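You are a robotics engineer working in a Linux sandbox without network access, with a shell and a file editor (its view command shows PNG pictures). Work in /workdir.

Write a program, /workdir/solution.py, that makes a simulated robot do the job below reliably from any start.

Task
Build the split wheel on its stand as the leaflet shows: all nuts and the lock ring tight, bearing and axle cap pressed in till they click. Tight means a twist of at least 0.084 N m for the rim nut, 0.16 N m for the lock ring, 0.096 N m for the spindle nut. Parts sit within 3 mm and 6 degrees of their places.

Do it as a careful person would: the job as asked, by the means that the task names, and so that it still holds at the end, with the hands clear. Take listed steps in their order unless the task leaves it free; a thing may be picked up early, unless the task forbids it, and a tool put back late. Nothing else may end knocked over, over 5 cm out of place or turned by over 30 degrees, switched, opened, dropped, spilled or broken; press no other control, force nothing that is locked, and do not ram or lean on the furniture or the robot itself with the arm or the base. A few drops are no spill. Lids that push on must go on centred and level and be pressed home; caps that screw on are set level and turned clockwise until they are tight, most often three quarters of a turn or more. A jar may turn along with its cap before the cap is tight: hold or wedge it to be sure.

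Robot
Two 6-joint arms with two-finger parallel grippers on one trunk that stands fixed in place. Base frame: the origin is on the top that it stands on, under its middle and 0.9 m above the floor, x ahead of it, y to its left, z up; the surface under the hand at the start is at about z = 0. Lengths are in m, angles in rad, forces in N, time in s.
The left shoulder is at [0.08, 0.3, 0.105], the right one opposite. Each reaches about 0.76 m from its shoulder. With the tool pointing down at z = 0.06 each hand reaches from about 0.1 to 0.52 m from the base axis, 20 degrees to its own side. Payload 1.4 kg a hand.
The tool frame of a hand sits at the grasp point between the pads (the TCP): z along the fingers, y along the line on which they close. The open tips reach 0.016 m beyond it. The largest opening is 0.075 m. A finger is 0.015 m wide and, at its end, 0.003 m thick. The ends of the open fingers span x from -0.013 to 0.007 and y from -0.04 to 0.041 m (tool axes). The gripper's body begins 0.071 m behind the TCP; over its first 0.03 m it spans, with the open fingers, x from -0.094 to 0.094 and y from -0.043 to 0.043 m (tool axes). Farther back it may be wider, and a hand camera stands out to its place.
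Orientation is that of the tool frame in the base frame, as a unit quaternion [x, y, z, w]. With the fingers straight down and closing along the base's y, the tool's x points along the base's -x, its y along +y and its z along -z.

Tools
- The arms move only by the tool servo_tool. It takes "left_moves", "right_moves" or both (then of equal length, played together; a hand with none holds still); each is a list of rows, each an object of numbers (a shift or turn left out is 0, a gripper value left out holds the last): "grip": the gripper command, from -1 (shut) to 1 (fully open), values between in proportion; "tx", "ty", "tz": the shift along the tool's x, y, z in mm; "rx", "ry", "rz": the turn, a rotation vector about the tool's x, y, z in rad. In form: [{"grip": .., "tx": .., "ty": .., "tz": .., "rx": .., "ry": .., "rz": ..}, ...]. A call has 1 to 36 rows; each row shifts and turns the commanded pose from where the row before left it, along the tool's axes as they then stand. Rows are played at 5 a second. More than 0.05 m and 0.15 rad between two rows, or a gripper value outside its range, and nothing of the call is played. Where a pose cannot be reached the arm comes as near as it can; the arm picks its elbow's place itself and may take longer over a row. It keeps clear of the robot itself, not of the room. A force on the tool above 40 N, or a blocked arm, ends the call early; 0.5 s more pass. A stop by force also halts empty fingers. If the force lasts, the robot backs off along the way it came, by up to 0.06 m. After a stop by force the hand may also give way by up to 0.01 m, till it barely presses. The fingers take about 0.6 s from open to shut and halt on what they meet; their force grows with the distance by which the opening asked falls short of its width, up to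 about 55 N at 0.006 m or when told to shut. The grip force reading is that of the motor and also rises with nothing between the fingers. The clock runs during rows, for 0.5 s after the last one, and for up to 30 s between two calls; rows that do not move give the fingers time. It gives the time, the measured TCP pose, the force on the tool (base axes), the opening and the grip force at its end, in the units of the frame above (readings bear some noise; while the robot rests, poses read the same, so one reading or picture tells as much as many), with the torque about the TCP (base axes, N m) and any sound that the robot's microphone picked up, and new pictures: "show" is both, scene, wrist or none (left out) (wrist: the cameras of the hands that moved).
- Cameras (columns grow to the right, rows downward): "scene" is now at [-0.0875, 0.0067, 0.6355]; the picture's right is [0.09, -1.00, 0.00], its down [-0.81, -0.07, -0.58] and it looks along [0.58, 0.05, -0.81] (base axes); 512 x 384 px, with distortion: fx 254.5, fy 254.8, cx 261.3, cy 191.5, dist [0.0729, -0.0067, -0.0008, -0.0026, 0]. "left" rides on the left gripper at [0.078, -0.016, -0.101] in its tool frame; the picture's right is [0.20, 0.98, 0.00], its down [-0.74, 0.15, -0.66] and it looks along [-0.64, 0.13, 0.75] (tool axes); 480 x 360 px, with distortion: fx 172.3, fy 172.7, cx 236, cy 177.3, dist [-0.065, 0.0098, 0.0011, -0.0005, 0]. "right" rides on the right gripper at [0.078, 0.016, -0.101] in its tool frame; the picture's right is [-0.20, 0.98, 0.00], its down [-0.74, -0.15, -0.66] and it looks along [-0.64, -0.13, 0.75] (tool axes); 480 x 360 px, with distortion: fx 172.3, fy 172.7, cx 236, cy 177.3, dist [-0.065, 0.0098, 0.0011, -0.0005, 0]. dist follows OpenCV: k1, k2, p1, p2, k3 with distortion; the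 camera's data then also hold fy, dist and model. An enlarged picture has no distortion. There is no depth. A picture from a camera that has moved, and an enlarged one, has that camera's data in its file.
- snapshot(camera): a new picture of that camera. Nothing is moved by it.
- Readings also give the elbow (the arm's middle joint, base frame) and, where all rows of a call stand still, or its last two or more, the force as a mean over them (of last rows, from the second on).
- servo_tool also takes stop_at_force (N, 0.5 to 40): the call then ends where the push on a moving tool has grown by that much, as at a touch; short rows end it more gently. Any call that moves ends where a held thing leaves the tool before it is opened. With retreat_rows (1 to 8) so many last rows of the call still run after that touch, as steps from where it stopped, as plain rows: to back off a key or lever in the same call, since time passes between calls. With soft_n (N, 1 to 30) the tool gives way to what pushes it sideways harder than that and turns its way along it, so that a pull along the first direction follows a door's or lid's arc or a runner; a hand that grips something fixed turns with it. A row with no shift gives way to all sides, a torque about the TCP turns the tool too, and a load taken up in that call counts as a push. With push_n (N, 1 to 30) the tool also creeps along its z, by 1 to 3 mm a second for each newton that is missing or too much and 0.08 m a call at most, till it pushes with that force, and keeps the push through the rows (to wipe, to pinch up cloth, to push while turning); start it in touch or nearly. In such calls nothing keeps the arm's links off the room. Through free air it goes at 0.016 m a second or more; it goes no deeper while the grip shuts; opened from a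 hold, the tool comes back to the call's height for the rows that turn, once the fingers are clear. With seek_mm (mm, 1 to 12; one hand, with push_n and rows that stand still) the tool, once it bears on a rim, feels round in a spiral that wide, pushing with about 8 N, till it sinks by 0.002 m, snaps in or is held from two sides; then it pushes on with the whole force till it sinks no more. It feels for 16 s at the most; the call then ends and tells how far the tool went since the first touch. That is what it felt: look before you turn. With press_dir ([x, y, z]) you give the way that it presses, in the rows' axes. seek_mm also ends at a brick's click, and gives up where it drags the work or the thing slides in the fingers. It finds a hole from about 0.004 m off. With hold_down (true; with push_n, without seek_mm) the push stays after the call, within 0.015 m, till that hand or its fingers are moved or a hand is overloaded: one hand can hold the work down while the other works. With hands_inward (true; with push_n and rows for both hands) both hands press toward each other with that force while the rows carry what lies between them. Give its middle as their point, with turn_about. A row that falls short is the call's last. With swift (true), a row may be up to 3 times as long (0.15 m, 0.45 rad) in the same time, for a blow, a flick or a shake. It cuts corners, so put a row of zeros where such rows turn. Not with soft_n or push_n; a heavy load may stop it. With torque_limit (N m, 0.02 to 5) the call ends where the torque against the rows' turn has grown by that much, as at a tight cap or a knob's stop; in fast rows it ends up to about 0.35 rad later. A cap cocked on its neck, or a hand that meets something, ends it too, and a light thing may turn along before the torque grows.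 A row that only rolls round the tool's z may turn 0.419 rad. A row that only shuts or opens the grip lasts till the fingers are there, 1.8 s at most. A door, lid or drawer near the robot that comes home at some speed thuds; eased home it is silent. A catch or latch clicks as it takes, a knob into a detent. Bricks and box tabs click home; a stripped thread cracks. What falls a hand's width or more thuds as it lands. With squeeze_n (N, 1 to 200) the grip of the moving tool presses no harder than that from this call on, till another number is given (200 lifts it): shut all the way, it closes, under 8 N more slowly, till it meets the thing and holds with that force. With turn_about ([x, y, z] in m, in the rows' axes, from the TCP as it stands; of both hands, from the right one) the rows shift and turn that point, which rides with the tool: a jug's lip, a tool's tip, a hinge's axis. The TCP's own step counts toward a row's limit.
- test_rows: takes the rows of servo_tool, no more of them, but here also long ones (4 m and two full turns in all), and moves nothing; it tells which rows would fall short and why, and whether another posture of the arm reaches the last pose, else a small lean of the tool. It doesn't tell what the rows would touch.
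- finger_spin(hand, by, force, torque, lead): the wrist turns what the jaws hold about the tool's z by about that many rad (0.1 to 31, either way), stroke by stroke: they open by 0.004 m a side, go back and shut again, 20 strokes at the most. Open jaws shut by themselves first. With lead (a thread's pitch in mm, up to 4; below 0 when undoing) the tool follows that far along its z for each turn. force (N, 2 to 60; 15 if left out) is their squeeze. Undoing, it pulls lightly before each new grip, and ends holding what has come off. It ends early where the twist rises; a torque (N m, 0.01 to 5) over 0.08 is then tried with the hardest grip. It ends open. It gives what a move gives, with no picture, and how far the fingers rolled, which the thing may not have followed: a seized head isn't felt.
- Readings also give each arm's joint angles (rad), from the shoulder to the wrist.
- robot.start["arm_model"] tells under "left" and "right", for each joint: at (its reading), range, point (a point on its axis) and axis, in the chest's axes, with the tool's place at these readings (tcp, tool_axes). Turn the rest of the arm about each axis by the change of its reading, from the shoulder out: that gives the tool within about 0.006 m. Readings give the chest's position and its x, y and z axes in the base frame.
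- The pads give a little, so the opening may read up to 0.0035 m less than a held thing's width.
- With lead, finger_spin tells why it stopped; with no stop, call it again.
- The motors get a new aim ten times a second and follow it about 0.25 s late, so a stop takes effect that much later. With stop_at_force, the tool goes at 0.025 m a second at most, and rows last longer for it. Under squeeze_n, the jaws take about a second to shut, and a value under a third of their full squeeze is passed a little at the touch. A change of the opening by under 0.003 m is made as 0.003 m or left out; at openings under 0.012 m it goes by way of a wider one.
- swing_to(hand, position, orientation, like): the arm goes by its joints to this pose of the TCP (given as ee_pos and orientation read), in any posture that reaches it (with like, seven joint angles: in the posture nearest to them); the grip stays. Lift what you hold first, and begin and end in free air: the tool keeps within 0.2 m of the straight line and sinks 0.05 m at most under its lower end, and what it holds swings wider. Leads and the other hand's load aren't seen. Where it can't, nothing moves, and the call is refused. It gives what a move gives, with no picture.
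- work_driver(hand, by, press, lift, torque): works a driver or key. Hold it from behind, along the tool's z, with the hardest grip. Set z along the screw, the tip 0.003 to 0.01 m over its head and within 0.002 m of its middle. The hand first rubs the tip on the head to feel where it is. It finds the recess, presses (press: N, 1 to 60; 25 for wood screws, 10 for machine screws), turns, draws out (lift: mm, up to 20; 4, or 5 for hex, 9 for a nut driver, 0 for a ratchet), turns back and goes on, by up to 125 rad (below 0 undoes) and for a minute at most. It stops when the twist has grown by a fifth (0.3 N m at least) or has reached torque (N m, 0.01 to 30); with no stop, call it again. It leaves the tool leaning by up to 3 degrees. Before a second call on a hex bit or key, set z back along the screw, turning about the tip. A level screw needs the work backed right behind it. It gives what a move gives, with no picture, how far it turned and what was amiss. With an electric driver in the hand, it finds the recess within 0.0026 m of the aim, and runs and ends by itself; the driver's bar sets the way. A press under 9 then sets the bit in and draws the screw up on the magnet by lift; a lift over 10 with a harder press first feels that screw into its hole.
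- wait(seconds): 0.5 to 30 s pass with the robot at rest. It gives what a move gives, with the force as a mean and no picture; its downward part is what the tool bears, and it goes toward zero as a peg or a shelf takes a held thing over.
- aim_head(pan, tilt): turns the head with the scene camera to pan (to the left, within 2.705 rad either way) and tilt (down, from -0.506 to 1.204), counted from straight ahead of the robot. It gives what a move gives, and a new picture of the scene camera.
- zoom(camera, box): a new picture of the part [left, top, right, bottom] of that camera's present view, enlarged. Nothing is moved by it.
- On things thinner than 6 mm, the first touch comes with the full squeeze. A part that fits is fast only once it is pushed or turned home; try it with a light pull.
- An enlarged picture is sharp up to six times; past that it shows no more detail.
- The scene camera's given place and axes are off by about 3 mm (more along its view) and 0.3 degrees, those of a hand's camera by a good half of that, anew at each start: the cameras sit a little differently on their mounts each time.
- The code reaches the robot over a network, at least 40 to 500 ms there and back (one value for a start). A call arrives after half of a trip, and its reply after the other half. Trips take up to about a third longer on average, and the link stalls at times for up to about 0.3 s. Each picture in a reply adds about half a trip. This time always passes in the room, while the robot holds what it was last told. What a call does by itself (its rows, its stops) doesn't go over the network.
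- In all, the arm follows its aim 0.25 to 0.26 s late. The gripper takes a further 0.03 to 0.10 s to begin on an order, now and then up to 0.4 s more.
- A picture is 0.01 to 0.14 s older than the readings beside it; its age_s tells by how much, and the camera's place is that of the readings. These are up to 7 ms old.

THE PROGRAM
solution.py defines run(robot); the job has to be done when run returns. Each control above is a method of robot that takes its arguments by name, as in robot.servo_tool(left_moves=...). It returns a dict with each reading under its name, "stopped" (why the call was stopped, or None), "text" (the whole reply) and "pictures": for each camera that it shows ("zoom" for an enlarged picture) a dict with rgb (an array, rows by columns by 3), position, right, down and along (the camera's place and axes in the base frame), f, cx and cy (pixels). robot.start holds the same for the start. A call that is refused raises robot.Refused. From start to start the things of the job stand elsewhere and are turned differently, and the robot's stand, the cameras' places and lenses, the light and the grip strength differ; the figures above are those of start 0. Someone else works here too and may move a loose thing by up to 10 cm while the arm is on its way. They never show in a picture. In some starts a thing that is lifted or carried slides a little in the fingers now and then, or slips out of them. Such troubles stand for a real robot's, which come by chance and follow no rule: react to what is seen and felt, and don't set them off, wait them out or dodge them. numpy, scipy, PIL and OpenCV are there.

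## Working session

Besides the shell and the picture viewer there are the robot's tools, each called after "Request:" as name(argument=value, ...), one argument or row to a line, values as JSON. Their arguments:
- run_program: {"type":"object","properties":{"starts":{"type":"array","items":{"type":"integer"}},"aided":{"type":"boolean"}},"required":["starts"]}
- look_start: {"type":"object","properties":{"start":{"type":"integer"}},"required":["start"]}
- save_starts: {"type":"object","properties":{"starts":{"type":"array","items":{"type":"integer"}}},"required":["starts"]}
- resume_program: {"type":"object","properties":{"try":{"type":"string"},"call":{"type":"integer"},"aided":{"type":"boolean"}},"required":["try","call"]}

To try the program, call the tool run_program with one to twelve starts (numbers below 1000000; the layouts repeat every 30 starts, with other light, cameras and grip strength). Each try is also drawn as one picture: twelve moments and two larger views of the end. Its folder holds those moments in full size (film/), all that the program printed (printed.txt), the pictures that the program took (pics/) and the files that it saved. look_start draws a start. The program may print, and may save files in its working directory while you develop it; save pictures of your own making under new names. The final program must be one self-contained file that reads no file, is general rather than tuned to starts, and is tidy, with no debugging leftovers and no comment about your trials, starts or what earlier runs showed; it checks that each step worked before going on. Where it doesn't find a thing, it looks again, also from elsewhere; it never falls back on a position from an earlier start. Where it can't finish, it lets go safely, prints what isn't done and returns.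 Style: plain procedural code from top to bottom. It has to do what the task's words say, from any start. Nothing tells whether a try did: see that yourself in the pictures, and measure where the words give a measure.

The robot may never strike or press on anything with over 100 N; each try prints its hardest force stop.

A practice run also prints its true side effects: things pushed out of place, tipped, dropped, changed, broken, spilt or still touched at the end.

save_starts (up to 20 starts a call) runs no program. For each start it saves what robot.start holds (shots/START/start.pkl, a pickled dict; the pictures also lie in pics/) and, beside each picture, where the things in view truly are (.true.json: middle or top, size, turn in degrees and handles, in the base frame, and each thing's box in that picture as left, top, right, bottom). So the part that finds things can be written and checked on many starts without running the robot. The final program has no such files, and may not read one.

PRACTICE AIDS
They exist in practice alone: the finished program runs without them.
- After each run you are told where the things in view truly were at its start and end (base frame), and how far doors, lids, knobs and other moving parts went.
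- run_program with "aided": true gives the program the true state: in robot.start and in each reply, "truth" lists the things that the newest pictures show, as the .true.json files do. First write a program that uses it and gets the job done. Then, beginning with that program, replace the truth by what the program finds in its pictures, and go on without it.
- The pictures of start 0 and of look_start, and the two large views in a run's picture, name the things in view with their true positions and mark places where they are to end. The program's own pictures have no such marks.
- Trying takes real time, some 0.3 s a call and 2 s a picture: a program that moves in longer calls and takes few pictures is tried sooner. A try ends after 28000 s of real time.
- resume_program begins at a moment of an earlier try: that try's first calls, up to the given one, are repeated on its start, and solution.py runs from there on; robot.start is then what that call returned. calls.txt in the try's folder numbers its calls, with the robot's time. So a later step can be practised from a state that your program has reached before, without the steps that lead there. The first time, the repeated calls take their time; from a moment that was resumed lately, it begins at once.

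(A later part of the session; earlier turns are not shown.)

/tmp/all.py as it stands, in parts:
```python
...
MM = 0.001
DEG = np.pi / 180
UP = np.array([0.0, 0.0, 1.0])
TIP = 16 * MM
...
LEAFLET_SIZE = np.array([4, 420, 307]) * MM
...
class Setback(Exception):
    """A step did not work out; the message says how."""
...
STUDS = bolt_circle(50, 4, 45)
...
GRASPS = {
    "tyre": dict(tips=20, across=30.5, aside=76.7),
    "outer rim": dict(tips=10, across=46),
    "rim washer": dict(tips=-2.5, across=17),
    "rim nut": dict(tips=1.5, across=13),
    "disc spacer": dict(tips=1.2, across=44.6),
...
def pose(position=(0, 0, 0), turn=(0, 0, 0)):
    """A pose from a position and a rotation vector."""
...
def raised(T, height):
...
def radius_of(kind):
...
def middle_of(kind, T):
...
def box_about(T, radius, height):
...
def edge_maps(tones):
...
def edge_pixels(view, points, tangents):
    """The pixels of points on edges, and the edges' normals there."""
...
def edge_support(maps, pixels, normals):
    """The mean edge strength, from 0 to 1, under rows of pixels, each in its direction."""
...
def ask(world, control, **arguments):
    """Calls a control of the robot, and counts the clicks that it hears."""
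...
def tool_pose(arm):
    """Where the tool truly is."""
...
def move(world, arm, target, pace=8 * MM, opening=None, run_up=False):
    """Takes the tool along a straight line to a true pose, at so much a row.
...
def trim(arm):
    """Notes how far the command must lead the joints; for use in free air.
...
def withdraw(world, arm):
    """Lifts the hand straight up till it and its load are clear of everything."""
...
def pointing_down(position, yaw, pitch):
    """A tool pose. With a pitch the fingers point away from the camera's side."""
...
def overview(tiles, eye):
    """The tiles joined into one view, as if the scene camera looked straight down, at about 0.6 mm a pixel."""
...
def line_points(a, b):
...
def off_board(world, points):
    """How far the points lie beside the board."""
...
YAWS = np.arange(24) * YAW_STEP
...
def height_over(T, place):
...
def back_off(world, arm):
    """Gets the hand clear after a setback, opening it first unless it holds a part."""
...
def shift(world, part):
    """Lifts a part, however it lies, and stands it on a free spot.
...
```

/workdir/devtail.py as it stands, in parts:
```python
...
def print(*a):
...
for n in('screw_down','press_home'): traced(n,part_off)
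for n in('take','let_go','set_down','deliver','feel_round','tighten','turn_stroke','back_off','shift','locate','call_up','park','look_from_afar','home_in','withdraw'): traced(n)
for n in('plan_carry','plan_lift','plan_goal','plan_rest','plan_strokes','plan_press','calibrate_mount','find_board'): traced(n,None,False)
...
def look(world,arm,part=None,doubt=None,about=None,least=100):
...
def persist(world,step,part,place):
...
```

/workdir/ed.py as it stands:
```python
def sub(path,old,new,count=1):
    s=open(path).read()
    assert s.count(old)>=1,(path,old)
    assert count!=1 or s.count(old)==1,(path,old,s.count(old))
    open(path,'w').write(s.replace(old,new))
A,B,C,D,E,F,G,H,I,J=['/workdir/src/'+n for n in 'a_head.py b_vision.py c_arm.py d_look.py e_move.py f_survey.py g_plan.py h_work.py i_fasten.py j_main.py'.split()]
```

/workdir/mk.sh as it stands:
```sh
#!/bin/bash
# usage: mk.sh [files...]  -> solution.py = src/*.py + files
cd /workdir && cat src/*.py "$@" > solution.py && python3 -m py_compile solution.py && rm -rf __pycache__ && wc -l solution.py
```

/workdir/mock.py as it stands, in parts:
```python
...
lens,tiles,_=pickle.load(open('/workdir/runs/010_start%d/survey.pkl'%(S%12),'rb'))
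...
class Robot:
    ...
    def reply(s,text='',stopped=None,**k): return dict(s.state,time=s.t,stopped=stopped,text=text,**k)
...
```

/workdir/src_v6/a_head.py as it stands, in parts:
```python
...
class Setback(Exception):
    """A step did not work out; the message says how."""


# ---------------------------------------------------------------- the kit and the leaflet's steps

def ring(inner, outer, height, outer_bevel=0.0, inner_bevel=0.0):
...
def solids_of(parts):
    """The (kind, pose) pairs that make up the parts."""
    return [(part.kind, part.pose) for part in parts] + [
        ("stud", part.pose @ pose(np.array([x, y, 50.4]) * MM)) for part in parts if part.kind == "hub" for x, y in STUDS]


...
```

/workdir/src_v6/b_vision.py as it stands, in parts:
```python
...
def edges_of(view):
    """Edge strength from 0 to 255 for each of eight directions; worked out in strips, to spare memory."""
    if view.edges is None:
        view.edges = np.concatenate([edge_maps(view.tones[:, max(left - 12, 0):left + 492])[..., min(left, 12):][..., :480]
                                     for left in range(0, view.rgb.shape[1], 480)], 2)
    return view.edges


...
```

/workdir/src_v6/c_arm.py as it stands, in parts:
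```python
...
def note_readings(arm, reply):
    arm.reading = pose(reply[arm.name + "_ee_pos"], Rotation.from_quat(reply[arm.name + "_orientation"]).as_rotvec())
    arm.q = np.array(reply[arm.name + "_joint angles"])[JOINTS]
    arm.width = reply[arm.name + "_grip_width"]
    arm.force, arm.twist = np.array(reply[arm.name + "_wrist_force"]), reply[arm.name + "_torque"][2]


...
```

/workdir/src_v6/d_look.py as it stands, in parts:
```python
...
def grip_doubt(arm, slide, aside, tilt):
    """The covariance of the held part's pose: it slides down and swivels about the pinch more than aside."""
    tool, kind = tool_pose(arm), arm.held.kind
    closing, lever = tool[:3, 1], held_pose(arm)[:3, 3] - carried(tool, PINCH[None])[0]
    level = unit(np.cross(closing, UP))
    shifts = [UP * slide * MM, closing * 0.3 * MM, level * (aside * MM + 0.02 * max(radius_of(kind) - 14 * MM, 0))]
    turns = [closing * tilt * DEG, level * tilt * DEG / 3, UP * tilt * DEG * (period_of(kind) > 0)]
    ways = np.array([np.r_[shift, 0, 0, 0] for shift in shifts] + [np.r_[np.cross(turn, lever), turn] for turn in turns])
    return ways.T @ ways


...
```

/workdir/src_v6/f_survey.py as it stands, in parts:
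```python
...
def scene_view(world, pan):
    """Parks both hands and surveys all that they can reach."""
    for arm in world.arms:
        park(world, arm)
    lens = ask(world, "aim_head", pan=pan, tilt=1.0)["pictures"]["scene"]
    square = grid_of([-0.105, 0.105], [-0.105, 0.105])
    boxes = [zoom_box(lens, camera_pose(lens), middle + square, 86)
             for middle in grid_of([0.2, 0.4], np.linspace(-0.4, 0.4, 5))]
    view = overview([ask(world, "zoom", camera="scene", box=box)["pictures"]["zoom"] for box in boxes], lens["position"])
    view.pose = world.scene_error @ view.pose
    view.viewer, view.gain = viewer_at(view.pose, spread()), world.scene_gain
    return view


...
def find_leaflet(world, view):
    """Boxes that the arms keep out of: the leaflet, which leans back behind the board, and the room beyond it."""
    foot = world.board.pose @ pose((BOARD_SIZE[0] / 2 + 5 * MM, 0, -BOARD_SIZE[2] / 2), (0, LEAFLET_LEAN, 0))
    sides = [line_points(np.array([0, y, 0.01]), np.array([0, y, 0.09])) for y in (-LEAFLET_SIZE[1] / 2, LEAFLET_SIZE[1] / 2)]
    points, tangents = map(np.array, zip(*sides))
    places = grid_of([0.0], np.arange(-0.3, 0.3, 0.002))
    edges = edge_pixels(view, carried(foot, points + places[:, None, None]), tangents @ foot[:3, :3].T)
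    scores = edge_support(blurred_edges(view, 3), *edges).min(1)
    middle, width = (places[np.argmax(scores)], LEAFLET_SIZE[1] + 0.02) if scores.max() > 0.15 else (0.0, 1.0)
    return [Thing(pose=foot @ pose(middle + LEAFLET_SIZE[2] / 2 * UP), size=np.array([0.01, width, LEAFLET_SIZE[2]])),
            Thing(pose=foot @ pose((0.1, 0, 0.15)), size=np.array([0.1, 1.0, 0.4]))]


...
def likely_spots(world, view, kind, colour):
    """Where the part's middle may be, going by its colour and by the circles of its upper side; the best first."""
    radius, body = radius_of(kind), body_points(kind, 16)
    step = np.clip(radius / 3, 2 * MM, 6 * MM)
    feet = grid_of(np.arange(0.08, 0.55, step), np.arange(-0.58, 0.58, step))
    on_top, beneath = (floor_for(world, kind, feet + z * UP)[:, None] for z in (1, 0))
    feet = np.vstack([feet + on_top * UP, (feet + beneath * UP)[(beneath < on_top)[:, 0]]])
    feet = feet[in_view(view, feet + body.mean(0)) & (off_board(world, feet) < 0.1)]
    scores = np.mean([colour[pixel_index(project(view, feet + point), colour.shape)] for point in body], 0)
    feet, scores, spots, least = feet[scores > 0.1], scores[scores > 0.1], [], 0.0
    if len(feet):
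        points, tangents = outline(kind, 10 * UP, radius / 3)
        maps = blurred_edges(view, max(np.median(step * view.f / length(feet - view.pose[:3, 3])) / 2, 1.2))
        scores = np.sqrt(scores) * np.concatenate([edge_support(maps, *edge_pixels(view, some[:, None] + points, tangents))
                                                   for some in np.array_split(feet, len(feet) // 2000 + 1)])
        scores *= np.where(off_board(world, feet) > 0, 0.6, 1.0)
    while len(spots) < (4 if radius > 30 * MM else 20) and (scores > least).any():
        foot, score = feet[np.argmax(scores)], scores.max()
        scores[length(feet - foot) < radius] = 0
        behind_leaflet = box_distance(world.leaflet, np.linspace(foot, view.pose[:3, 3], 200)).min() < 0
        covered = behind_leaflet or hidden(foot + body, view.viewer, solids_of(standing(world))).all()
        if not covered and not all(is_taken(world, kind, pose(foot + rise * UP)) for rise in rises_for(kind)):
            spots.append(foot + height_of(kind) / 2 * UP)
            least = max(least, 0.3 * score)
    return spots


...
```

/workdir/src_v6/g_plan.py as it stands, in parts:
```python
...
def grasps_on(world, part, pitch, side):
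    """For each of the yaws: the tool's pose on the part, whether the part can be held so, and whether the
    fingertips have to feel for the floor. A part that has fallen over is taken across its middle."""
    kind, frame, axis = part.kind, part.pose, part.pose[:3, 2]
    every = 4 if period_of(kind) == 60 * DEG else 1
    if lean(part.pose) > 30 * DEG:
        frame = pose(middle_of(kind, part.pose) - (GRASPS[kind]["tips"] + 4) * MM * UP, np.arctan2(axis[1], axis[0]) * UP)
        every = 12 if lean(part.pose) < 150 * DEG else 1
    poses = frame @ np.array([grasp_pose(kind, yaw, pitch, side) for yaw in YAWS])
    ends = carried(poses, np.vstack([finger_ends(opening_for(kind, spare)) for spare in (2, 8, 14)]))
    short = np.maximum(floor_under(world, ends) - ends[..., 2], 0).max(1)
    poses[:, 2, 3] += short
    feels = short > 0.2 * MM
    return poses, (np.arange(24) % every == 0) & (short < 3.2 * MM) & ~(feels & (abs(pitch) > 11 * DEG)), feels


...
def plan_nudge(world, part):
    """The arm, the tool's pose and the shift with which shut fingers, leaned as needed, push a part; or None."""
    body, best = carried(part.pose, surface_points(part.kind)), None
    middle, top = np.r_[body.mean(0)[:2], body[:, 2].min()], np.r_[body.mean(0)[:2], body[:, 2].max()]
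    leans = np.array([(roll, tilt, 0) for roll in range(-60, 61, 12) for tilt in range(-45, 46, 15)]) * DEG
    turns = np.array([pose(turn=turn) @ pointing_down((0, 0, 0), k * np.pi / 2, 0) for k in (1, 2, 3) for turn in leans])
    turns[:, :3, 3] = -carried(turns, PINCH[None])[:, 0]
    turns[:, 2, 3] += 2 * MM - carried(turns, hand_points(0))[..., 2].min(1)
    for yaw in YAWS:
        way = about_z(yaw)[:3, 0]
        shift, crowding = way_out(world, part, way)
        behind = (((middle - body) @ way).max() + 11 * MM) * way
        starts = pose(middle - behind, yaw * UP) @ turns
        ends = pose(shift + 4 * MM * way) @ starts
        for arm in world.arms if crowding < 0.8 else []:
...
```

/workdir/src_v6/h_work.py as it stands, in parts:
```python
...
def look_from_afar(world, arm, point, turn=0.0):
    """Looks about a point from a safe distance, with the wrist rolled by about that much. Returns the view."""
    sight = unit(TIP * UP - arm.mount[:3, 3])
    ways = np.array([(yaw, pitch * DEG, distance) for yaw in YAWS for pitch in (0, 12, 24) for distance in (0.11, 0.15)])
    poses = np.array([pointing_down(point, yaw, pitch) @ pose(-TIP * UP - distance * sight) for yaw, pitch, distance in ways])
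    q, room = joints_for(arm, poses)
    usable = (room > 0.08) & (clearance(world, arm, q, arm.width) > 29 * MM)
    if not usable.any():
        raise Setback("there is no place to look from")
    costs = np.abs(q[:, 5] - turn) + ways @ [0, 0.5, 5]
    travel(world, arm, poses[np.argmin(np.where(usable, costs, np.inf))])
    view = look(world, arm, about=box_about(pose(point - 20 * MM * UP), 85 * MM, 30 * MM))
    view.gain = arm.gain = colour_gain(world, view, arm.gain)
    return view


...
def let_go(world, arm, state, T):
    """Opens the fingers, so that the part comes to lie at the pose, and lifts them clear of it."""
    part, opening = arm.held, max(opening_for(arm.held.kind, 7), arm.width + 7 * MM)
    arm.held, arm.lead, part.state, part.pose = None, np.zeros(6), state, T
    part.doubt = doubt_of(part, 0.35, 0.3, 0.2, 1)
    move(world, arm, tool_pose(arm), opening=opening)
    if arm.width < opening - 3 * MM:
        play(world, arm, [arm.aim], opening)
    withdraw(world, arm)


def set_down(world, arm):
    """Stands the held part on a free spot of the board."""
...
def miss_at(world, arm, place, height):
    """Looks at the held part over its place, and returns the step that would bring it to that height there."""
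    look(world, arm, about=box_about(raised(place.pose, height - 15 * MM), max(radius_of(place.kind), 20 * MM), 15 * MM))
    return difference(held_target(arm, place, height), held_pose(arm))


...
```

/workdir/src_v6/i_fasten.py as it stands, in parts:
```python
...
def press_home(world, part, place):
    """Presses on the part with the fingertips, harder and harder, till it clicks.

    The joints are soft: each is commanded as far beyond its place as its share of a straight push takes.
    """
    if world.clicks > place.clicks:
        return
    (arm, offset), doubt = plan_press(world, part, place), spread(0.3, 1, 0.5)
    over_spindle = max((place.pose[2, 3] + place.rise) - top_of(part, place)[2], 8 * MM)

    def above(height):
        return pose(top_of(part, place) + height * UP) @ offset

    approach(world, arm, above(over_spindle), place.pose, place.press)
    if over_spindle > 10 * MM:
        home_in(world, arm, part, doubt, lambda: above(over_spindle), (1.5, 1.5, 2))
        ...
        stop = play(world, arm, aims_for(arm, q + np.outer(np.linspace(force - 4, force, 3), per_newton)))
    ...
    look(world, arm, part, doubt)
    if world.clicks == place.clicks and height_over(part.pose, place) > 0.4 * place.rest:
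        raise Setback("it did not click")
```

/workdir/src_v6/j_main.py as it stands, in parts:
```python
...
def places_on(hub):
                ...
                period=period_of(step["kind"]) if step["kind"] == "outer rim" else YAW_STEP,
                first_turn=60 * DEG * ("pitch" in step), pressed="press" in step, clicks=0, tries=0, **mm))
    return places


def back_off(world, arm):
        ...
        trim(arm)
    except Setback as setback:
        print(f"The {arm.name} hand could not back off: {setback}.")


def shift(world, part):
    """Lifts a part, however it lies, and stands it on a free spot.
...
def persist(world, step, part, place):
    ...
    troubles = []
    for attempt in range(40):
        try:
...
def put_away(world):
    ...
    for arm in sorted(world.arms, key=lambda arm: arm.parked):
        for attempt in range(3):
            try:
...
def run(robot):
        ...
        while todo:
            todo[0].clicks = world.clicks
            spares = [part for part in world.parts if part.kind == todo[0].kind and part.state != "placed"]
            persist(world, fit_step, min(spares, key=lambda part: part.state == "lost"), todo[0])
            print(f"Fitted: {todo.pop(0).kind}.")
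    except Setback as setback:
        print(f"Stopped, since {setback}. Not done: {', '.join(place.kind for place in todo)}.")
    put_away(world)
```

```bash
cd /workdir; python3 - <<'EOF'
exec(open('ed.py').read())
sub(A,'''    return [(part.kind, part.pose) for part in parts] + [
        ("stud", part.pose @ pose(np.array([x, y, 50.4]) * MM)) for part in parts if part.kind == "hub" for x, y in STUDS]
''','''    hubs = [part.pose for part in parts if part.kind == "hub"]
    studs = [("stud", hub @ pose(np.array([x, y, 50.4]) * MM)) for hub in hubs for x, y in STUDS]
    return [(part.kind, part.pose) for part in parts] + studs
''')
sub(A,'''    """A step did not work out; the message says how."""
''','''    """A step did not work out; the message says how."""


TROUBLES = (Setback, ValueError, IndexError, cv2.error)  # the last three: a picture or a plan was of no use
''')
sub(B,'''        view.edges = np.concatenate([edge_maps(view.tones[:, max(left - 12, 0):left + 492])[..., min(left, 12):][..., :480]
                                     for left in range(0, view.rgb.shape[1], 480)], 2)
''','''        strips = []
        for left in range(0, view.rgb.shape[1], 480):
            overlap = min(left, 12)
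            strips.append(edge_maps(view.tones[:, left - overlap:left + 492])[..., overlap:overlap + 480])
        view.edges = np.concatenate(strips, 2)
''')
sub(C,'''    arm.force, arm.twist = np.array(reply[arm.name + "_wrist_force"]), reply[arm.name + "_torque"][2]
''','''    arm.twist = reply[arm.name + "_torque"][2]
''')
sub(D,'''    ways = np.array([np.r_[shift, 0, 0, 0] for shift in shifts] + [np.r_[np.cross(turn, lever), turn] for turn in turns])
''','''    ways = np.block([[np.array(shifts), np.zeros((3, 3))], [np.cross(turns, lever), np.array(turns)]])
''')
sub(F,'''    view = overview([ask(world, "zoom", camera="scene", box=box)["pictures"]["zoom"] for box in boxes], lens["position"])
''','''    tiles = [ask(world, "zoom", camera="scene", box=box)["pictures"]["zoom"] for box in boxes]
    view = overview(tiles, lens["position"])
''')
sub(F,'''    sides = [line_points(np.array([0, y, 0.01]), np.array([0, y, 0.09])) for y in (-LEAFLET_SIZE[1] / 2, LEAFLET_SIZE[1] / 2)]
''','''    sides = [line_points(np.array([0, y, 0.01]), np.array([0, y, 0.09])) for y in LEAFLET_SIZE[1] / np.array([-2, 2])]
''')
sub(F,'''        scores = np.sqrt(scores) * np.concatenate([edge_support(maps, *edge_pixels(view, some[:, None] + points, tangents))
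                                                   for some in np.array_split(feet, len(feet) // 2000 + 1)])
        scores *= np.where(off_board(world, feet) > 0, 0.6, 1.0)
''','''        support = np.concatenate([edge_support(maps, *edge_pixels(view, some[:, None] + points, tangents))
                                  for some in np.array_split(feet, len(feet) // 2000 + 1)])
        scores = np.sqrt(scores) * support * np.where(off_board(world, feet) > 0, 0.6, 1.0)
''')
sub(G,'''        frame = pose(middle_of(kind, part.pose) - (GRASPS[kind]["tips"] + 4) * MM * UP, np.arctan2(axis[1], axis[0]) * UP)
''','''        foot = middle_of(kind, part.pose) - (GRASPS[kind]["tips"] + 4) * MM * UP
        frame = pose(foot, np.arctan2(axis[1], axis[0]) * UP)
''')
sub(G,'''    turns = np.array([pose(turn=turn) @ pointing_down((0, 0, 0), k * np.pi / 2, 0) for k in (1, 2, 3) for turn in leans])
''','''    uprights = [pointing_down((0, 0, 0), k * np.pi / 2, 0) for k in (1, 2, 3)]
    turns = np.array([pose(turn=turn) @ upright for upright in uprights for turn in leans])
''')
sub(H,'''    ways = np.array([(yaw, pitch * DEG, distance) for yaw in YAWS for pitch in (0, 12, 24) for distance in (0.11, 0.15)])
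    poses = np.array([pointing_down(point, yaw, pitch) @ pose(-TIP * UP - distance * sight) for yaw, pitch, distance in ways])
''','''    ways = np.array([(yaw, pitch * DEG, far) for yaw in YAWS for pitch in (0, 12, 24) for far in (0.11, 0.15)])
    poses = np.array([pointing_down(point, yaw, pitch) @ pose(-TIP * UP - far * sight) for yaw, pitch, far in ways])
''')
sub(H,'''    look(world, arm, about=box_about(raised(place.pose, height - 15 * MM), max(radius_of(place.kind), 20 * MM), 15 * MM))
''','''    beneath = box_about(raised(place.pose, height - 15 * MM), max(radius_of(place.kind), 20 * MM), 15 * MM)
    look(world, arm, about=beneath)
''')
sub(I,'''    move(world, arm, tool_pose(arm), opening=opening)
    trim(arm)
    withdraw(world, arm)
    look(world, arm, nut, doubt)
    if not tight or height_over(nut.pose, place) > 2.5 * MM:
        raise Setback("it binds before it is home" if tight else "it does not get tight")
''','''    twist = arm.twist
    move(world, arm, tool_pose(arm), opening=opening)
    trim(arm)
    withdraw(world, arm)
    look(world, arm, nut, doubt)
    if not tight or height_over(nut.pose, place) > 2.5 * MM:
        raise Setback("it binds before it is home" if tight else "it does not get tight")
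    place.remark = f", tight at {twist:.2f} N m"
''')
sub(I,'''    if world.clicks > place.clicks:
        return
    (arm, offset), doubt''','''    place.remark = ", with a click"
    if world.clicks > place.clicks:
        return
    (arm, offset), doubt''')
sub(I,'''    if world.clicks == place.clicks and height_over(part.pose, place) > 0.4 * place.rest:
        raise Setback("it did not click")
''','''    if world.clicks == place.clicks:
        if height_over(part.pose, place) > 0.4 * place.rest:
            raise Setback("it did not click")
        place.remark = ", seen to be home though no click was heard"
''')
sub(J,'clicks=0, tries=0, **mm))','clicks=0, tries=0, remark="", **mm))')
sub(J,'def shift(world, part):','def relocate(world, part):')
sub(J,'shift(world, part)','relocate(world, part)',2)
sub(J,'for attempt in range(40)','for _ in range(40)')
sub(J,'for attempt in range(3)','for _ in range(3)')
sub(J,'''    except Setback as setback:
        print(f"The {arm.name} hand could not back off: {setback}.")''','''    except TROUBLES as trouble:
        print(f"The {arm.name} hand could not back off: {trouble}.")''')
sub(J,'''        except Setback as setback:
            print(f"Trouble with the {part.kind}: {setback}.")
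            back_off(world, world.arm)
            troubles.append(str(setback))
            if troubles.count(str(setback)) > 7:''','''        except TROUBLES as trouble:
            print(f"Trouble with the {part.kind}: {trouble}.")
            back_off(world, world.arm)
            troubles.append(str(trouble))
            if troubles.count(str(trouble)) > 7:''')
sub(J,'''            except Setback as setback:
                print(f"Trouble with the {arm.name} hand: {setback}.")''','''            except TROUBLES as trouble:
                print(f"Trouble with the {arm.name} hand: {trouble}.")''')
sub(J,'''            todo[0].clicks = world.clicks
            spares = [part for part in world.parts if part.kind == todo[0].kind and part.state != "placed"]
            persist(world, fit_step, min(spares, key=lambda part: part.state == "lost"), todo[0])
            print(f"Fitted: {todo.pop(0).kind}.")
    except Setback as setback:
        print(f"Stopped, since {setback}. Not done: {', '.join(place.kind for place in todo)}.")
''','''            place = todo[0]
            place.clicks = world.clicks
            spares = [part for part in world.parts if part.kind == place.kind and part.state != "placed"]
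            persist(world, fit_step, min(spares, key=lambda part: part.state == "lost"), place)
            print(f"Fitted the {place.kind}{place.remark}.")
            todo.pop(0)
    except TROUBLES as trouble:
        print(f"Stopped: {trouble}. Not done: {', '.join(place.kind for place in todo)}.")
''')
sub('/workdir/devtail.py',"'back_off','shift',","'back_off','relocate',")
EOF
awk 'length>120 {print FILENAME":"FNR": "length": "$0}' src/*.py; grep -n "shift(world\|\.force" src/*.py mock.py devtail.py srv.py; cat mock.py | head -80
```

```text
"""offline smoke test: ideal arm, logged survey, no hand vision. usage: mock.py START [code]"""
import sys,os,pickle,time
import numpy as np
src=open('/workdir/solution.py').read()
G={'__name__':'sol'};exec(compile(src,'/workdir/solution.py','exec'),G);globals().update({k:v for k,v in G.items() if not k.startswith('__') and k!='print'})
S=int(sys.argv[1]);os.makedirs('/tmp/mock%d'%S,exist_ok=True);os.chdir('/tmp/mock%d'%S);open('log.txt','w').close()
start=pickle.load(open('/workdir/shots/%d/start.pkl'%S,'rb'))
lens,tiles,_=pickle.load(open('/workdir/runs/010_start%d/survey.pkl'%(S%12),'rb'))
M=Thing(near=None,turned=0.0,world=None)
class Robot:
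    Refused=RuntimeError
    def __init__(s):
        s.start=start;s.arms={n:make_arm(start,n) for n in('left','right')};s.t=0;s.state=dict(start)
    def reply(s,text='',stopped=None,**k): return dict(s.state,time=s.t,stopped=stopped,text=text,**k)
    def servo_tool(s,**k):
        text='';stopped=None
        for n,a in s.arms.items():
            rows=k.get(n+'_moves')
            if not rows: continue
            assert 1<=len(rows)<=36
            twist=0
            for r in rows:
                t=np.array([r.get(x,0) for x in('tx','ty','tz')])*MM;w=np.array([r.get(x,0) for x in('rx','ry','rz')]);m=3 if k.get('swift') else 1
                assert np.linalg.norm(t)<=0.05*m and np.linalg.norm(w)<=0.15*m,(t,w)
                a.aim=a.aim@pose(t,w)
                if 'grip' in r: a.width=(r['grip']+1)/2*OPENING
                if a.width==0 and M.near and M.near.state=='placed' and 'nut' in M.near.kind+'nut'*('lock' in M.near.kind):
                    M.near.mock=getattr(M.near,'mock',0)+w[2]
                    lim={'rim nut':36,'spindle nut':38.5,'lock ring':22}[M.near.kind]
                    if M.near.mock>lim: twist=(M.near.mock-lim)*2
                    if 'torque_limit' in k and twist>k['torque_limit']: stopped='torque';break
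            q,room=joints_for(a,a.aim)
            if room[0]<-0.005: G['log']('MOCK out of reach',room,a.aim[:3,3])
            s.t+=0.8+0.2*len(rows);q7=np.zeros(7);q7[JOINTS]=q[0]
            w=a.width
            if w==0 and M.near: w=(GRASPS[M.near.kind]['across']-1.5)*MM
            if M.near and M.near.state=='placed' and M.near.kind in('hub bearing','axle cap') and a.aim[2,3]<M.near.pose[2,3]+height_of(M.near.kind)+7*MM: text='heard: snap'
            s.state.update({n+'_ee_pos':a.aim[:3,3].tolist(),n+'_orientation':Rotation.from_matrix(a.aim[:3,:3]).as_quat().tolist(),n+'_joint angles':q7.tolist(),n+'_grip_width':w,n+'_torque':[0,0,twist]})
        return s.reply(text,stopped)
    def aim_head(s,**k): s.tiles=iter(tiles*2);return s.reply(pictures=dict(scene=lens))
    def wait(s,**k): return s.reply()
    def zoom(s,**k): s.t+=.3;return dict(pictures={'zoom':next(s.tiles)},text='')
def look(world,arm,part=None,doubt=None,about=None,least=100):
    if part: M.near=part
    world.robot._r.t+=0.8;G['D'].calls+=1
    tool=viewer_at(modelled_tool(arm),tool_doubt(arm,arm.q),arm);tool.left=spread(.3,.5,.1,.1);learn_tool(arm,tool,0)
    cam=tool_pose(arm)@arm.mount;pts=[] if about is None else [about]
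    if part: pts.append(box_about(part.pose,radius_of(part.kind)+.014,height_of(part.kind)))
    if arm.held: pts.append(box_about(held_pose(arm),radius_of(arm.held.kind)+.004,height_of(arm.held.kind)))
    b=zoom_box(arm.lens,cam,np.vstack(pts),least);k=480/(b[2]-b[0])
    v=Thing(pose=cam,f=arm.lens['f']*k,centre=(np.array([arm.lens['cx'],arm.lens['cy']])-b[:2])*k,rgb=np.zeros((360,480,0)))
    fits=[fit_of(p.kind,p.pose,p.doubt) for p in standing(world)];trace_edges(v,viewer_at(tool_pose(arm),spread(),arm),fits,[])
    mine=[f for f,p in zip(fits,standing(world)) if p is part]
    G['log']('look n=%d'%sum(f.count for f in fits),'part %s n=%d shown %.2f'%(part.kind,mine[0].count,mine[0].shown) if mine else '')
    return Thing(seen=bool(part),placed=True)
G['look']=look;G['colour_gain']=lambda w,v,o,f=colour_gain:f(w,v,o) if hasattr(v,'rgb') else o;G['calibrate_mount']=lambda w,a:True
if len(sys.argv)>2: exec(sys.argv[2],G)
t=time.time();r=Robot();G['run'](r);print('sim time',r.t,'cpu',time.time()-t)
```

```bash
cd /workdir; export OMP_NUM_THREADS=1 OPENBLAS_NUM_THREADS=1
sed "s/'back_off','relocate',/'back_off','shift',/" devtail.py > /tmp/devtail_old.py; cat src_v6/*.py /tmp/devtail_old.py > solution.py; python3 mock.py 3 | tail -2; sed -E 's/ [0-9.]+s$//' /tmp/mock3/log.txt > /tmp/old.log
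./mk.sh devtail.py; python3 mock.py 3 | tail -2; sed -E 's/ [0-9.]+s$//' /tmp/mock3/log.txt > /tmp/new.log; grep -c RESULT /tmp/new.log; diff <(sed 's/ *$//' /tmp/old.log) <(sed 's/ *$//' /tmp/new.log) | grep '^>' | cut -c1-140 | head -40
```

```text
end 595 1208.5999999999947
sim time 1208.5999999999947 cpu 92.42952585220337
2356 solution.py
end 595 1208.5999999999947
sim time 1208.5999999999947 cpu 105.84584641456604
20
>   17   17.4 RELOCATE spindle nut
>   50   72.6 PRINT Fitted the tyre.
>   74  108.6 PRINT Fitted the outer rim.
>   88  132.6 PRINT Fitted the rim washer.
>  102  156.8 PRINT Fitted the rim washer.
>  116  179.6 PRINT Fitted the rim washer.
>  130  204.8 PRINT Fitted the rim washer.
>  187  337.0 PRINT Fitted the rim nut, tight at 0.38 N m.
>  241  466.8 PRINT Fitted the rim nut, tight at 0.39 N m.
>  296  596.8 PRINT Fitted the rim nut, tight at 0.26 N m.
>  359  746.6 PRINT Fitted the rim nut, tight at 0.27 N m.
>  378  777.8 PRINT Fitted the disc spacer.
>  398  810.4 PRINT Fitted the brake rotor.
>  447  916.0 PRINT Fitted the lock ring, tight at 0.41 N m.
>  463  944.6 PRINT Fitted the spacer tube.
>  491  999.0 PRINT Fitted the hub bearing, with a click.
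>  507 1023.8 PRINT Fitted the axle spacer.
>  523 1047.0 PRINT Fitted the wide washer.
>  580 1181.0 PRINT Fitted the spindle nut, tight at 0.30 N m.
>  594 1203.2 PRINT Fitted the axle cap, with a click.
```

```bash
cd /workdir; export OMP_NUM_THREADS=1 OPENBLAS_NUM_THREADS=1; cat srv.py; nproc; free -g | head -2; df -h /workdir | tail -1; du -sh runs
```

```text
"""offline survey on logged scene tiles of a run: errors against the known layout"""
from dv import *
from multiprocessing import Pool
def one(f):
    b,pics=pickle.load(open(f,'rb'));w=empty_world();t=time.time()
    v=overview(pics,pics[0]['position']);v.viewer,v.gain=viewer_at(v.pose,spread()),1.0
    assert find_board(w,v);v.gain=colour_gain(w,v,1.0);w.leaflet,bb=find_leaflet(w,v);w.boxes=[w.board,w.leaflet,bb]
    miss=[p.kind for p in list(w.parts) if not find_part(w,v,p)]
    T=pose((.314,.054,.0045))@inverse(w.board.pose);e=[]
    for p in w.parts:
        if p.state!='lost' and 'peg' not in p.kind: e.append((min(length((T@p.pose)[:3,3]-t[1:]) for t in TRUE if t[0]==p.kind)*1000,p.kind,lean(p.pose)/DEG))
    return '%s miss %s worst %.1f %s lean %.0f %.0fs'%(f[5:18],miss,*max(e)[:2],max(x[2] for x in e),time.time()-t)
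if __name__=='__main__':
    with Pool() as P: print('\n'.join(P.map(one,sorted(glob.glob('runs/%s_start*/s0013.pkl'%sys.argv[1])))))
1
               total        used        free      shared  buff/cache   available
Mem:               3           0           3           0           0           3
/dev/vda        252G  8.1G   74G  10% /
6.4G	runs
```

```bash
cd /workdir; export OMP_NUM_THREADS=1 OPENBLAS_NUM_THREADS=1; python3 srv.py 016; python3 - <<'EOF'
import glob,pickle,numpy as np
def load(d):
    G={};exec(''.join(open(f).read() for f in sorted(glob.glob(d+'/*.py'))),G);return G
O,N=load('src_v6'),load('src')
start=pickle.load(open('shots/3/start.pkl','rb'))
files=sorted(glob.glob('runs/016_start38/v0*.pkl'))[5::22]
for f in files:
    out=[]
    for G in (O,N):
        state,name,pic,idx,doubt=pickle.load(open(f,'rb'));w=pickle.loads(state)
        for a in w.arms: a.lens=start['pictures'][a.name]
        class R:
            Refused=RuntimeError
            def zoom(s,**k): return dict(pictures=dict(zoom=pic),text='')
        w.robot=R();arm=[a for a in w.arms if a.name==name][0];part=w.parts[idx[0]] if idx else None
        v=G['look'](w,arm,part,doubt,about=np.array([[0.3,0,0.]]))
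        out.append(np.r_[G['tool_pose'](arm).ravel(),arm.grip.ravel() if arm.held else [],part.pose.ravel() if part else []])
    print(f[-9:],bool(arm.held),np.abs(out[0]-out[1]).max())
EOF
./mk.sh; grep -n "open(\|pickle\|import \|start[0-9]\|TODO\|debug" solution.py
```

```text
016_start30/s miss [] worst 0.6 disc spacer lean 0 12s
016_start31/s miss [] worst 0.5 axle spacer lean 0 13s
016_start32/s miss [] worst 0.7 wide washer lean 0 13s
016_start33/s miss [] worst 0.6 disc spacer lean 0 12s
016_start34/s miss [] worst 1.1 wide washer lean 0 12s
016_start35/s miss [] worst 1.1 wide washer lean 0 15s
016_start36/s miss [] worst 0.4 wide washer lean 0 17s
016_start37/s miss [] worst 0.4 disc spacer lean 0 13s
016_start38/s miss [] worst 0.5 wide washer lean 0 15s
016_start39/s miss [] worst 351.6 rim washer lean 0 14s
016_start40/s miss [] worst 1.0 wide washer lean 0 17s
016_start41/s miss [] worst 0.5 spacer tube lean 0 15s
v0030.pkl False 0.0
v0094.pkl True 0.0
v0140.pkl True 0.0
v0190.pkl True 0.0
v0239.pkl False 0.0
v0302.pkl False 0.0
v0381.pkl False 0.0
v0462.pkl False 0.0
v0522.pkl False 0.0
v0578.pkl True 0.0
v0623.pkl True 0.0
v0690.pkl True 0.0
v0746.pkl True 0.0
v0794.pkl True 0.0
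v0861.pkl True 0.0
2235 solution.py
7:from types import SimpleNamespace as Thing
9:import cv2
10:import numpy as np
11:from scipy.ndimage import map_coordinates
12:from scipy.spatial.transform import Rotation
```

```bash
cd /workdir; export OMP_NUM_THREADS=1 OPENBLAS_NUM_THREADS=1; grep -n "find \|PRINT\|LOCATE" runs/016_start39/log.txt | cut -c1-200 | head -50; python3 an.py 016 39 | cut -c1-260; cat dv.py | head -50
```

```text
9:  13    8.6 find hub [311.7 90.8 9.0] yaw -0 lean 0 TRUTH [308.0 -22.0 13.0] t0 y-90.0 0.6s
10:  13    8.6 find tyre [322.1 292.9 9.0] yaw -0 lean 0 TRUTH [324.0 294.0 28.0] t0 y-90.0 0.4s
11:  13    8.6 find outer rim [349.4 -179.1 9.0] yaw -0 lean 0 TRUTH [352.0 -178.0 19.0] t0 y-90.0 0.4s
12:  13    8.6 find brake rotor [259.1 -279.9 19.0] yaw -0 lean 0 TRUTH [262.0 -279.0 24.0] t0 y-90.0 0.4s
13:  13    8.6 find disc spacer [241.6 -11.2 9.0] yaw -0 lean 0 TRUTH [244.0 -10.0 13.0] t0 y-90.0 0.3s
14:  13    8.6 find axle spacer [305.5 -71.2 9.0] yaw -0 lean 0 TRUTH [308.0 -70.0 14.0] t0 y-90.0 0.2s
15:  13    8.6 find spacer tube [237.5 -159.1 9.0] yaw -0 lean 0 TRUTH [240.0 -158.0 28.0] t0 y-90.0 0.3s
16:  13    8.6 find axle cap [400.0 184.8 9.0] yaw -0 lean 0 TRUTH  0.3s
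17:  13    8.6 find rim nut [357.6 -19.2 9.0] yaw 0 lean 0 TRUTH [360.0 -62.0 14.0] t0 y-90.0 0.3s
18:  13    8.6 find rim nut [399.5 -63.4 9.0] yaw -3 lean 0 TRUTH [402.0 -62.0 14.0] t0 y-90.0 0.3s
19:  13    8.6 find rim nut [357.6 -63.3 9.0] yaw -2 lean 0 TRUTH [360.0 -62.0 14.0] t0 y-90.0 0.3s
20:  13    8.6 find rim nut [399.7 -19.2 9.0] yaw -0 lean 0 TRUTH [402.0 -18.0 14.0] t0 y-90.0 0.3s
21:  13    8.6 find hub bearing [305.6 -23.2 9.0] yaw -0 lean 0 TRUTH [308.0 -22.0 13.0] t0 y-90.0 0.3s
22:  13    8.6 find lock ring [241.5 -81.1 9.0] yaw 6 lean 0 TRUTH [244.0 -80.0 14.0] t0 y-90.0 0.4s
23:  13    8.6 find spindle nut [216.7 113.1 9.0] yaw 1 lean 0 TRUTH  0.7s
24:  13    8.6 find wide washer [228.0 174.6 18.0] yaw -0 lean 0 TRUTH [230.0 176.0 20.0] t0 y-90.0 0.5s
25:  13    8.6 find rim washer [270.1 421.3 18.0] yaw -0 lean 0 TRUTH [272.0 422.0 19.0] t0 y-90.0 0.8s
26:  13    8.6 find rim washer [310.1 421.1 18.0] yaw -0 lean 0 TRUTH [312.0 422.0 19.0] t0 y-90.0 0.8s
27:  13    8.6 find rim washer [350.2 420.9 18.0] yaw -0 lean 0 TRUTH [352.0 422.0 19.0] t0 y-90.0 1.5s
28:  13    8.6 find rim washer [299.9 80.7 106.0] yaw -0 lean 0 TRUTH [312.0 422.0 19.0] t0 y-90.0 1.4s
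83:  34   70.3 PRINT Trouble with the rim washer: it is not where it was.
89:  36   73.7 LOCATE rim washer rim washer
91:  37   73.7  find rim washer False 1.7s
97:  49   84.3  find rim washer [390.2 421.0 18.0] yaw -0 lean 0 TRUTH [392.0 422.0 19.0] t0 y-90.0 1.9s
154:  72  127.1 PRINT Fitted: tyre.
219:  98  169.0 PRINT Fitted: outer rim.
276: 124  214.1 PRINT Fitted: rim washer.
326: 146  251.1 PRINT Fitted: rim washer.
373: 166  282.9 PRINT Fitted: rim washer.
417: 184  312.2 PRINT Fitted: rim washer.
589: 261  471.4 PRINT Fitted: rim nut.
763: 339  629.8 PRINT Fitted: rim nut.
926: 411  781.9 PRINT Fitted: rim nut.
1117: 499  966.9 PRINT Fitted: rim nut.
1173: 522 1005.2 PRINT Fitted: disc spacer.
1237: 550 1058.5 PRINT Fitted: brake rotor.
1414: 630 1212.2 PRINT Fitted: lock ring.
1476: 658 1258.1 PRINT Fitted: spacer tube.
1577: 700 1340.0 PRINT Fitted: hub bearing.
1627: 720 1371.6 PRINT Fitted: axle spacer.
1680: 742 1407.5 PRINT Fitted: wide washer.
1862: 817 1567.2 PRINT Fitted: spindle nut.
1941: 849 1620.3 PRINT Fitted: axle cap.
== runs/016_start39
  18   34 spindle nut   28s shift1 look5 hi1 
  32   62 rim washer    22s shift1 look2 loc1 [34 it is not where it was.]
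  49   84 tyre          43s look11 hi1 lu2 l10/1.8
  72  127 outer rim     42s look13 hi1 lu3 l28/2.3
  98  169 rim washer    45s look12 hi1 lu1 feel1 l0/1.1
 124  214 rim washer    37s look10 hi1 lu1 l0/1.1
 146  251 rim washer    32s look9 hi1 lu1 l0/1.1
 166  283 rim washer    29s look8 hi1 lu1 l10/1.5
 184  312 rim nut      159s look25 hi9 lu1 str12 tig1 l0/5.4
 261  471 rim nut      158s look26 hi10 lu1 str12 tig1 l35/4.1
 339  630 rim nut      152s look23 hi8 unpl1 lu1 str12 tig1 l22/3.0
 411  782 rim nut      185s far3 look29 hi8 unpl1 lu1 str12 tig1 r42/9.6
 499  967 disc spacer   38s look11 hi1 lu2 l0/3.6
 522 1005 brake rotor   53s look13 hi1 lu2 r22/2.8
 550 1058 lock ring    154s look28 hi9 lu2 feel1 str9 tig3 r22/2.5
 630 1212 spacer tube   46s look13 hi1 lu1 l16/2.3
 658 1258 hub bearing   82s look17 hi3 unpl1 lu1 r28/4.9 {697 : snap}
 700 1340 axle spacer   32s look9 hi1 unpl1 lu1 l10/2.3
 720 1372 wide washer   36s look10 hi1 lu1 l22/2.1
 742 1408 spindle nut  160s look19 hi8 lu1 str18 tig1 l10/2.7
 817 1567 axle cap      53s look12 hi2 unpl1 lu1 l42/4.8 {846 : snap}
import sys,glob,pickle,time,json,os
import numpy as np, cv2
from PIL import Image
np.set_printoptions(precision=2,suppress=True,linewidth=190)
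_src=''.join(open(f).read() for f in sorted(glob.glob('/workdir/src/*.py')))
open('/tmp/all.py','w').write(_src)
exec(compile(_src,'/tmp/all.py','exec'),globals())
def tile(ims,cols,out='/tmp/m.png'):
    h=max(i.shape[0] for i in ims);w=max(i.shape[1] for i in ims)
    M=np.zeros((h*((len(ims)+cols-1)//cols),w*cols,3),np.uint8)
    for k,i in enumerate(ims): M[k//cols*h:k//cols*h+i.shape[0],k%cols*w:k%cols*w+i.shape[1]]=i
    Image.fromarray(M).save(out)
TRUE=[('hub',.314,.092,.009),('tyre',.324,.294,.009),('disc spacer',.244,-.01,.009),('lock ring',.244,-.08,.009),('hub bearing',.308,-.022,.009),('axle spacer',.308,-.07,.009),('wide washer',.23,.176,.018),('spindle nut',.219,.114,.009),('spacer tube',.24,-.158,.009),('axle cap',.402,.186,.009),('outer rim',.352,-.178,.009),('brake rotor',.262,-.279,.019)]+[('rim washer',x,.422,.018) for x in(.272,.312,.352,.392)]+[('rim nut',x,y,.009) for x in(.36,.402) for y in(-.018,-.062)]
def mmdeg(x): return np.r_[x[:3]*1000,np.degrees(x[3:])]
def empty_world(start=None):
    kinds=['hub']+sorted((p.kind for p in places_on(np.eye(4))),key=list(SHAPES).index)
    w=Thing(robot=None,arms=[make_arm(start,n) for n in('left','right')] if start else [],arm=None,parts=[Thing(kind=k,pose=None,state="lost",misses=[],searched=[]) for k in kinds],boxes=[],scene_error=np.eye(4),scene_gain=1.0,clicks=0)
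    w.hub=w.parts[0];return w
def load_survey(s,run='010'):
    lens,tiles,T=pickle.load(open(f'/workdir/runs/{run}_start{s}/survey.pkl','rb'))
    v=overview(tiles,lens['position']);v.viewer=viewer_at(v.pose,spread());return v
def draw_parts(view,viewer,parts,held=None):
    im=view.rgb.clip(0,255).astype(np.uint8).copy();fits=[fit_of(p.kind,p.pose,spread()) for p in parts]
    trace_edges(view,viewer,fits,[])
    sets=[(f,(255,0,255)) for f in fits]
    if held:
        load,viewer.load=viewer.load,[];h=fit_of(held.kind,held.pose,spread());trace_edges(view,viewer,[h],fits);viewer.load=load;sets.append((h,(0,255,0)))
    for f,c in sets:
        uv=np.rint(project(view,carried(f.pose,f.points))).astype(int);im[uv[:,1],uv[:,0]]=c
    return im
LEAF=Thing(pose=pose((0.428+0.15*np.tan(12*DEG),0.029,0.15),(0,12*DEG,0)),size=np.array([0.01,0.44,0.307]))
def old_view(s,n,run='010'):
    """an old logged hand view as (world, arm, view, wanted part) of the present code"""
    b,name,pic,wanted,gd=pickle.load(open(f'/workdir/runs/{run}_start{s}/v{n:04d}.pkl','rb'));o=pickle.loads(b)
    w=empty_world(pickle.load(open(f'/workdir/shots/{s}/start.pkl','rb')));oa=[a for a in o.arms if a.name==name][0];a=[a for a in w.arms if a.name==name][0]
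    a.__dict__.update({k:v for k,v in oa.__dict__.items() if k in a.__dict__});a.anchor=a.grip
    w.parts=o.parts;w.hub=o.parts[0];w.board=Thing(pose=pose((.314,.054,.0045)),size=BOARD_SIZE);w.leaflet=LEAF;w.boxes=[w.board,LEAF];w.arm=a
    for p in w.parts: p.state={'fitted':'placed'}.get(p.state,p.state)
    w.hub.state='fixed'
    for k,*p in TRUE:
        if 'peg' in SHAPES[k]: w.parts.append(Thing(kind=SHAPES[k]['peg'],pose=pose((p[0],p[1],.009)),state='fixed',doubt=spread(0.5,0.1)))
    return w,a,view_of(pic,modelled_tool(a)@a.mount),(w.parts[wanted[0][0]] if wanted else None)
def crop_at(view,T,r,size=300,im=None):
    c=project(view,T[None,:3,3])[0];h=r*view.f/length(T[:3,3]-view.pose[:3,3]);k=size/(2*h)
    M=np.array([[k,0,size/2-k*c[0]],[0,k,size/2-k*c[1]]])
    return cv2.warpAffine((view.rgb if im is None else im).clip(0,255).astype(np.uint8),M,(size,size),flags=cv2.INTER_CUBIC),M
def crop_fit(view,fit,r,size=300):
    im,M=crop_at(view,fit.pose,r,size)
    for u in project(view,carried(fit.pose,fit.points))@M[:,:2].T+M[:,2]: cv2.circle(im,tuple(np.rint(u).astype(int).tolist()),1,(255,0,255),-1)
    cv2.putText(im,'%.2f n%d'%(fit.match,fit.count),(3,14),0,0.5,(255,255,0),1)
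```

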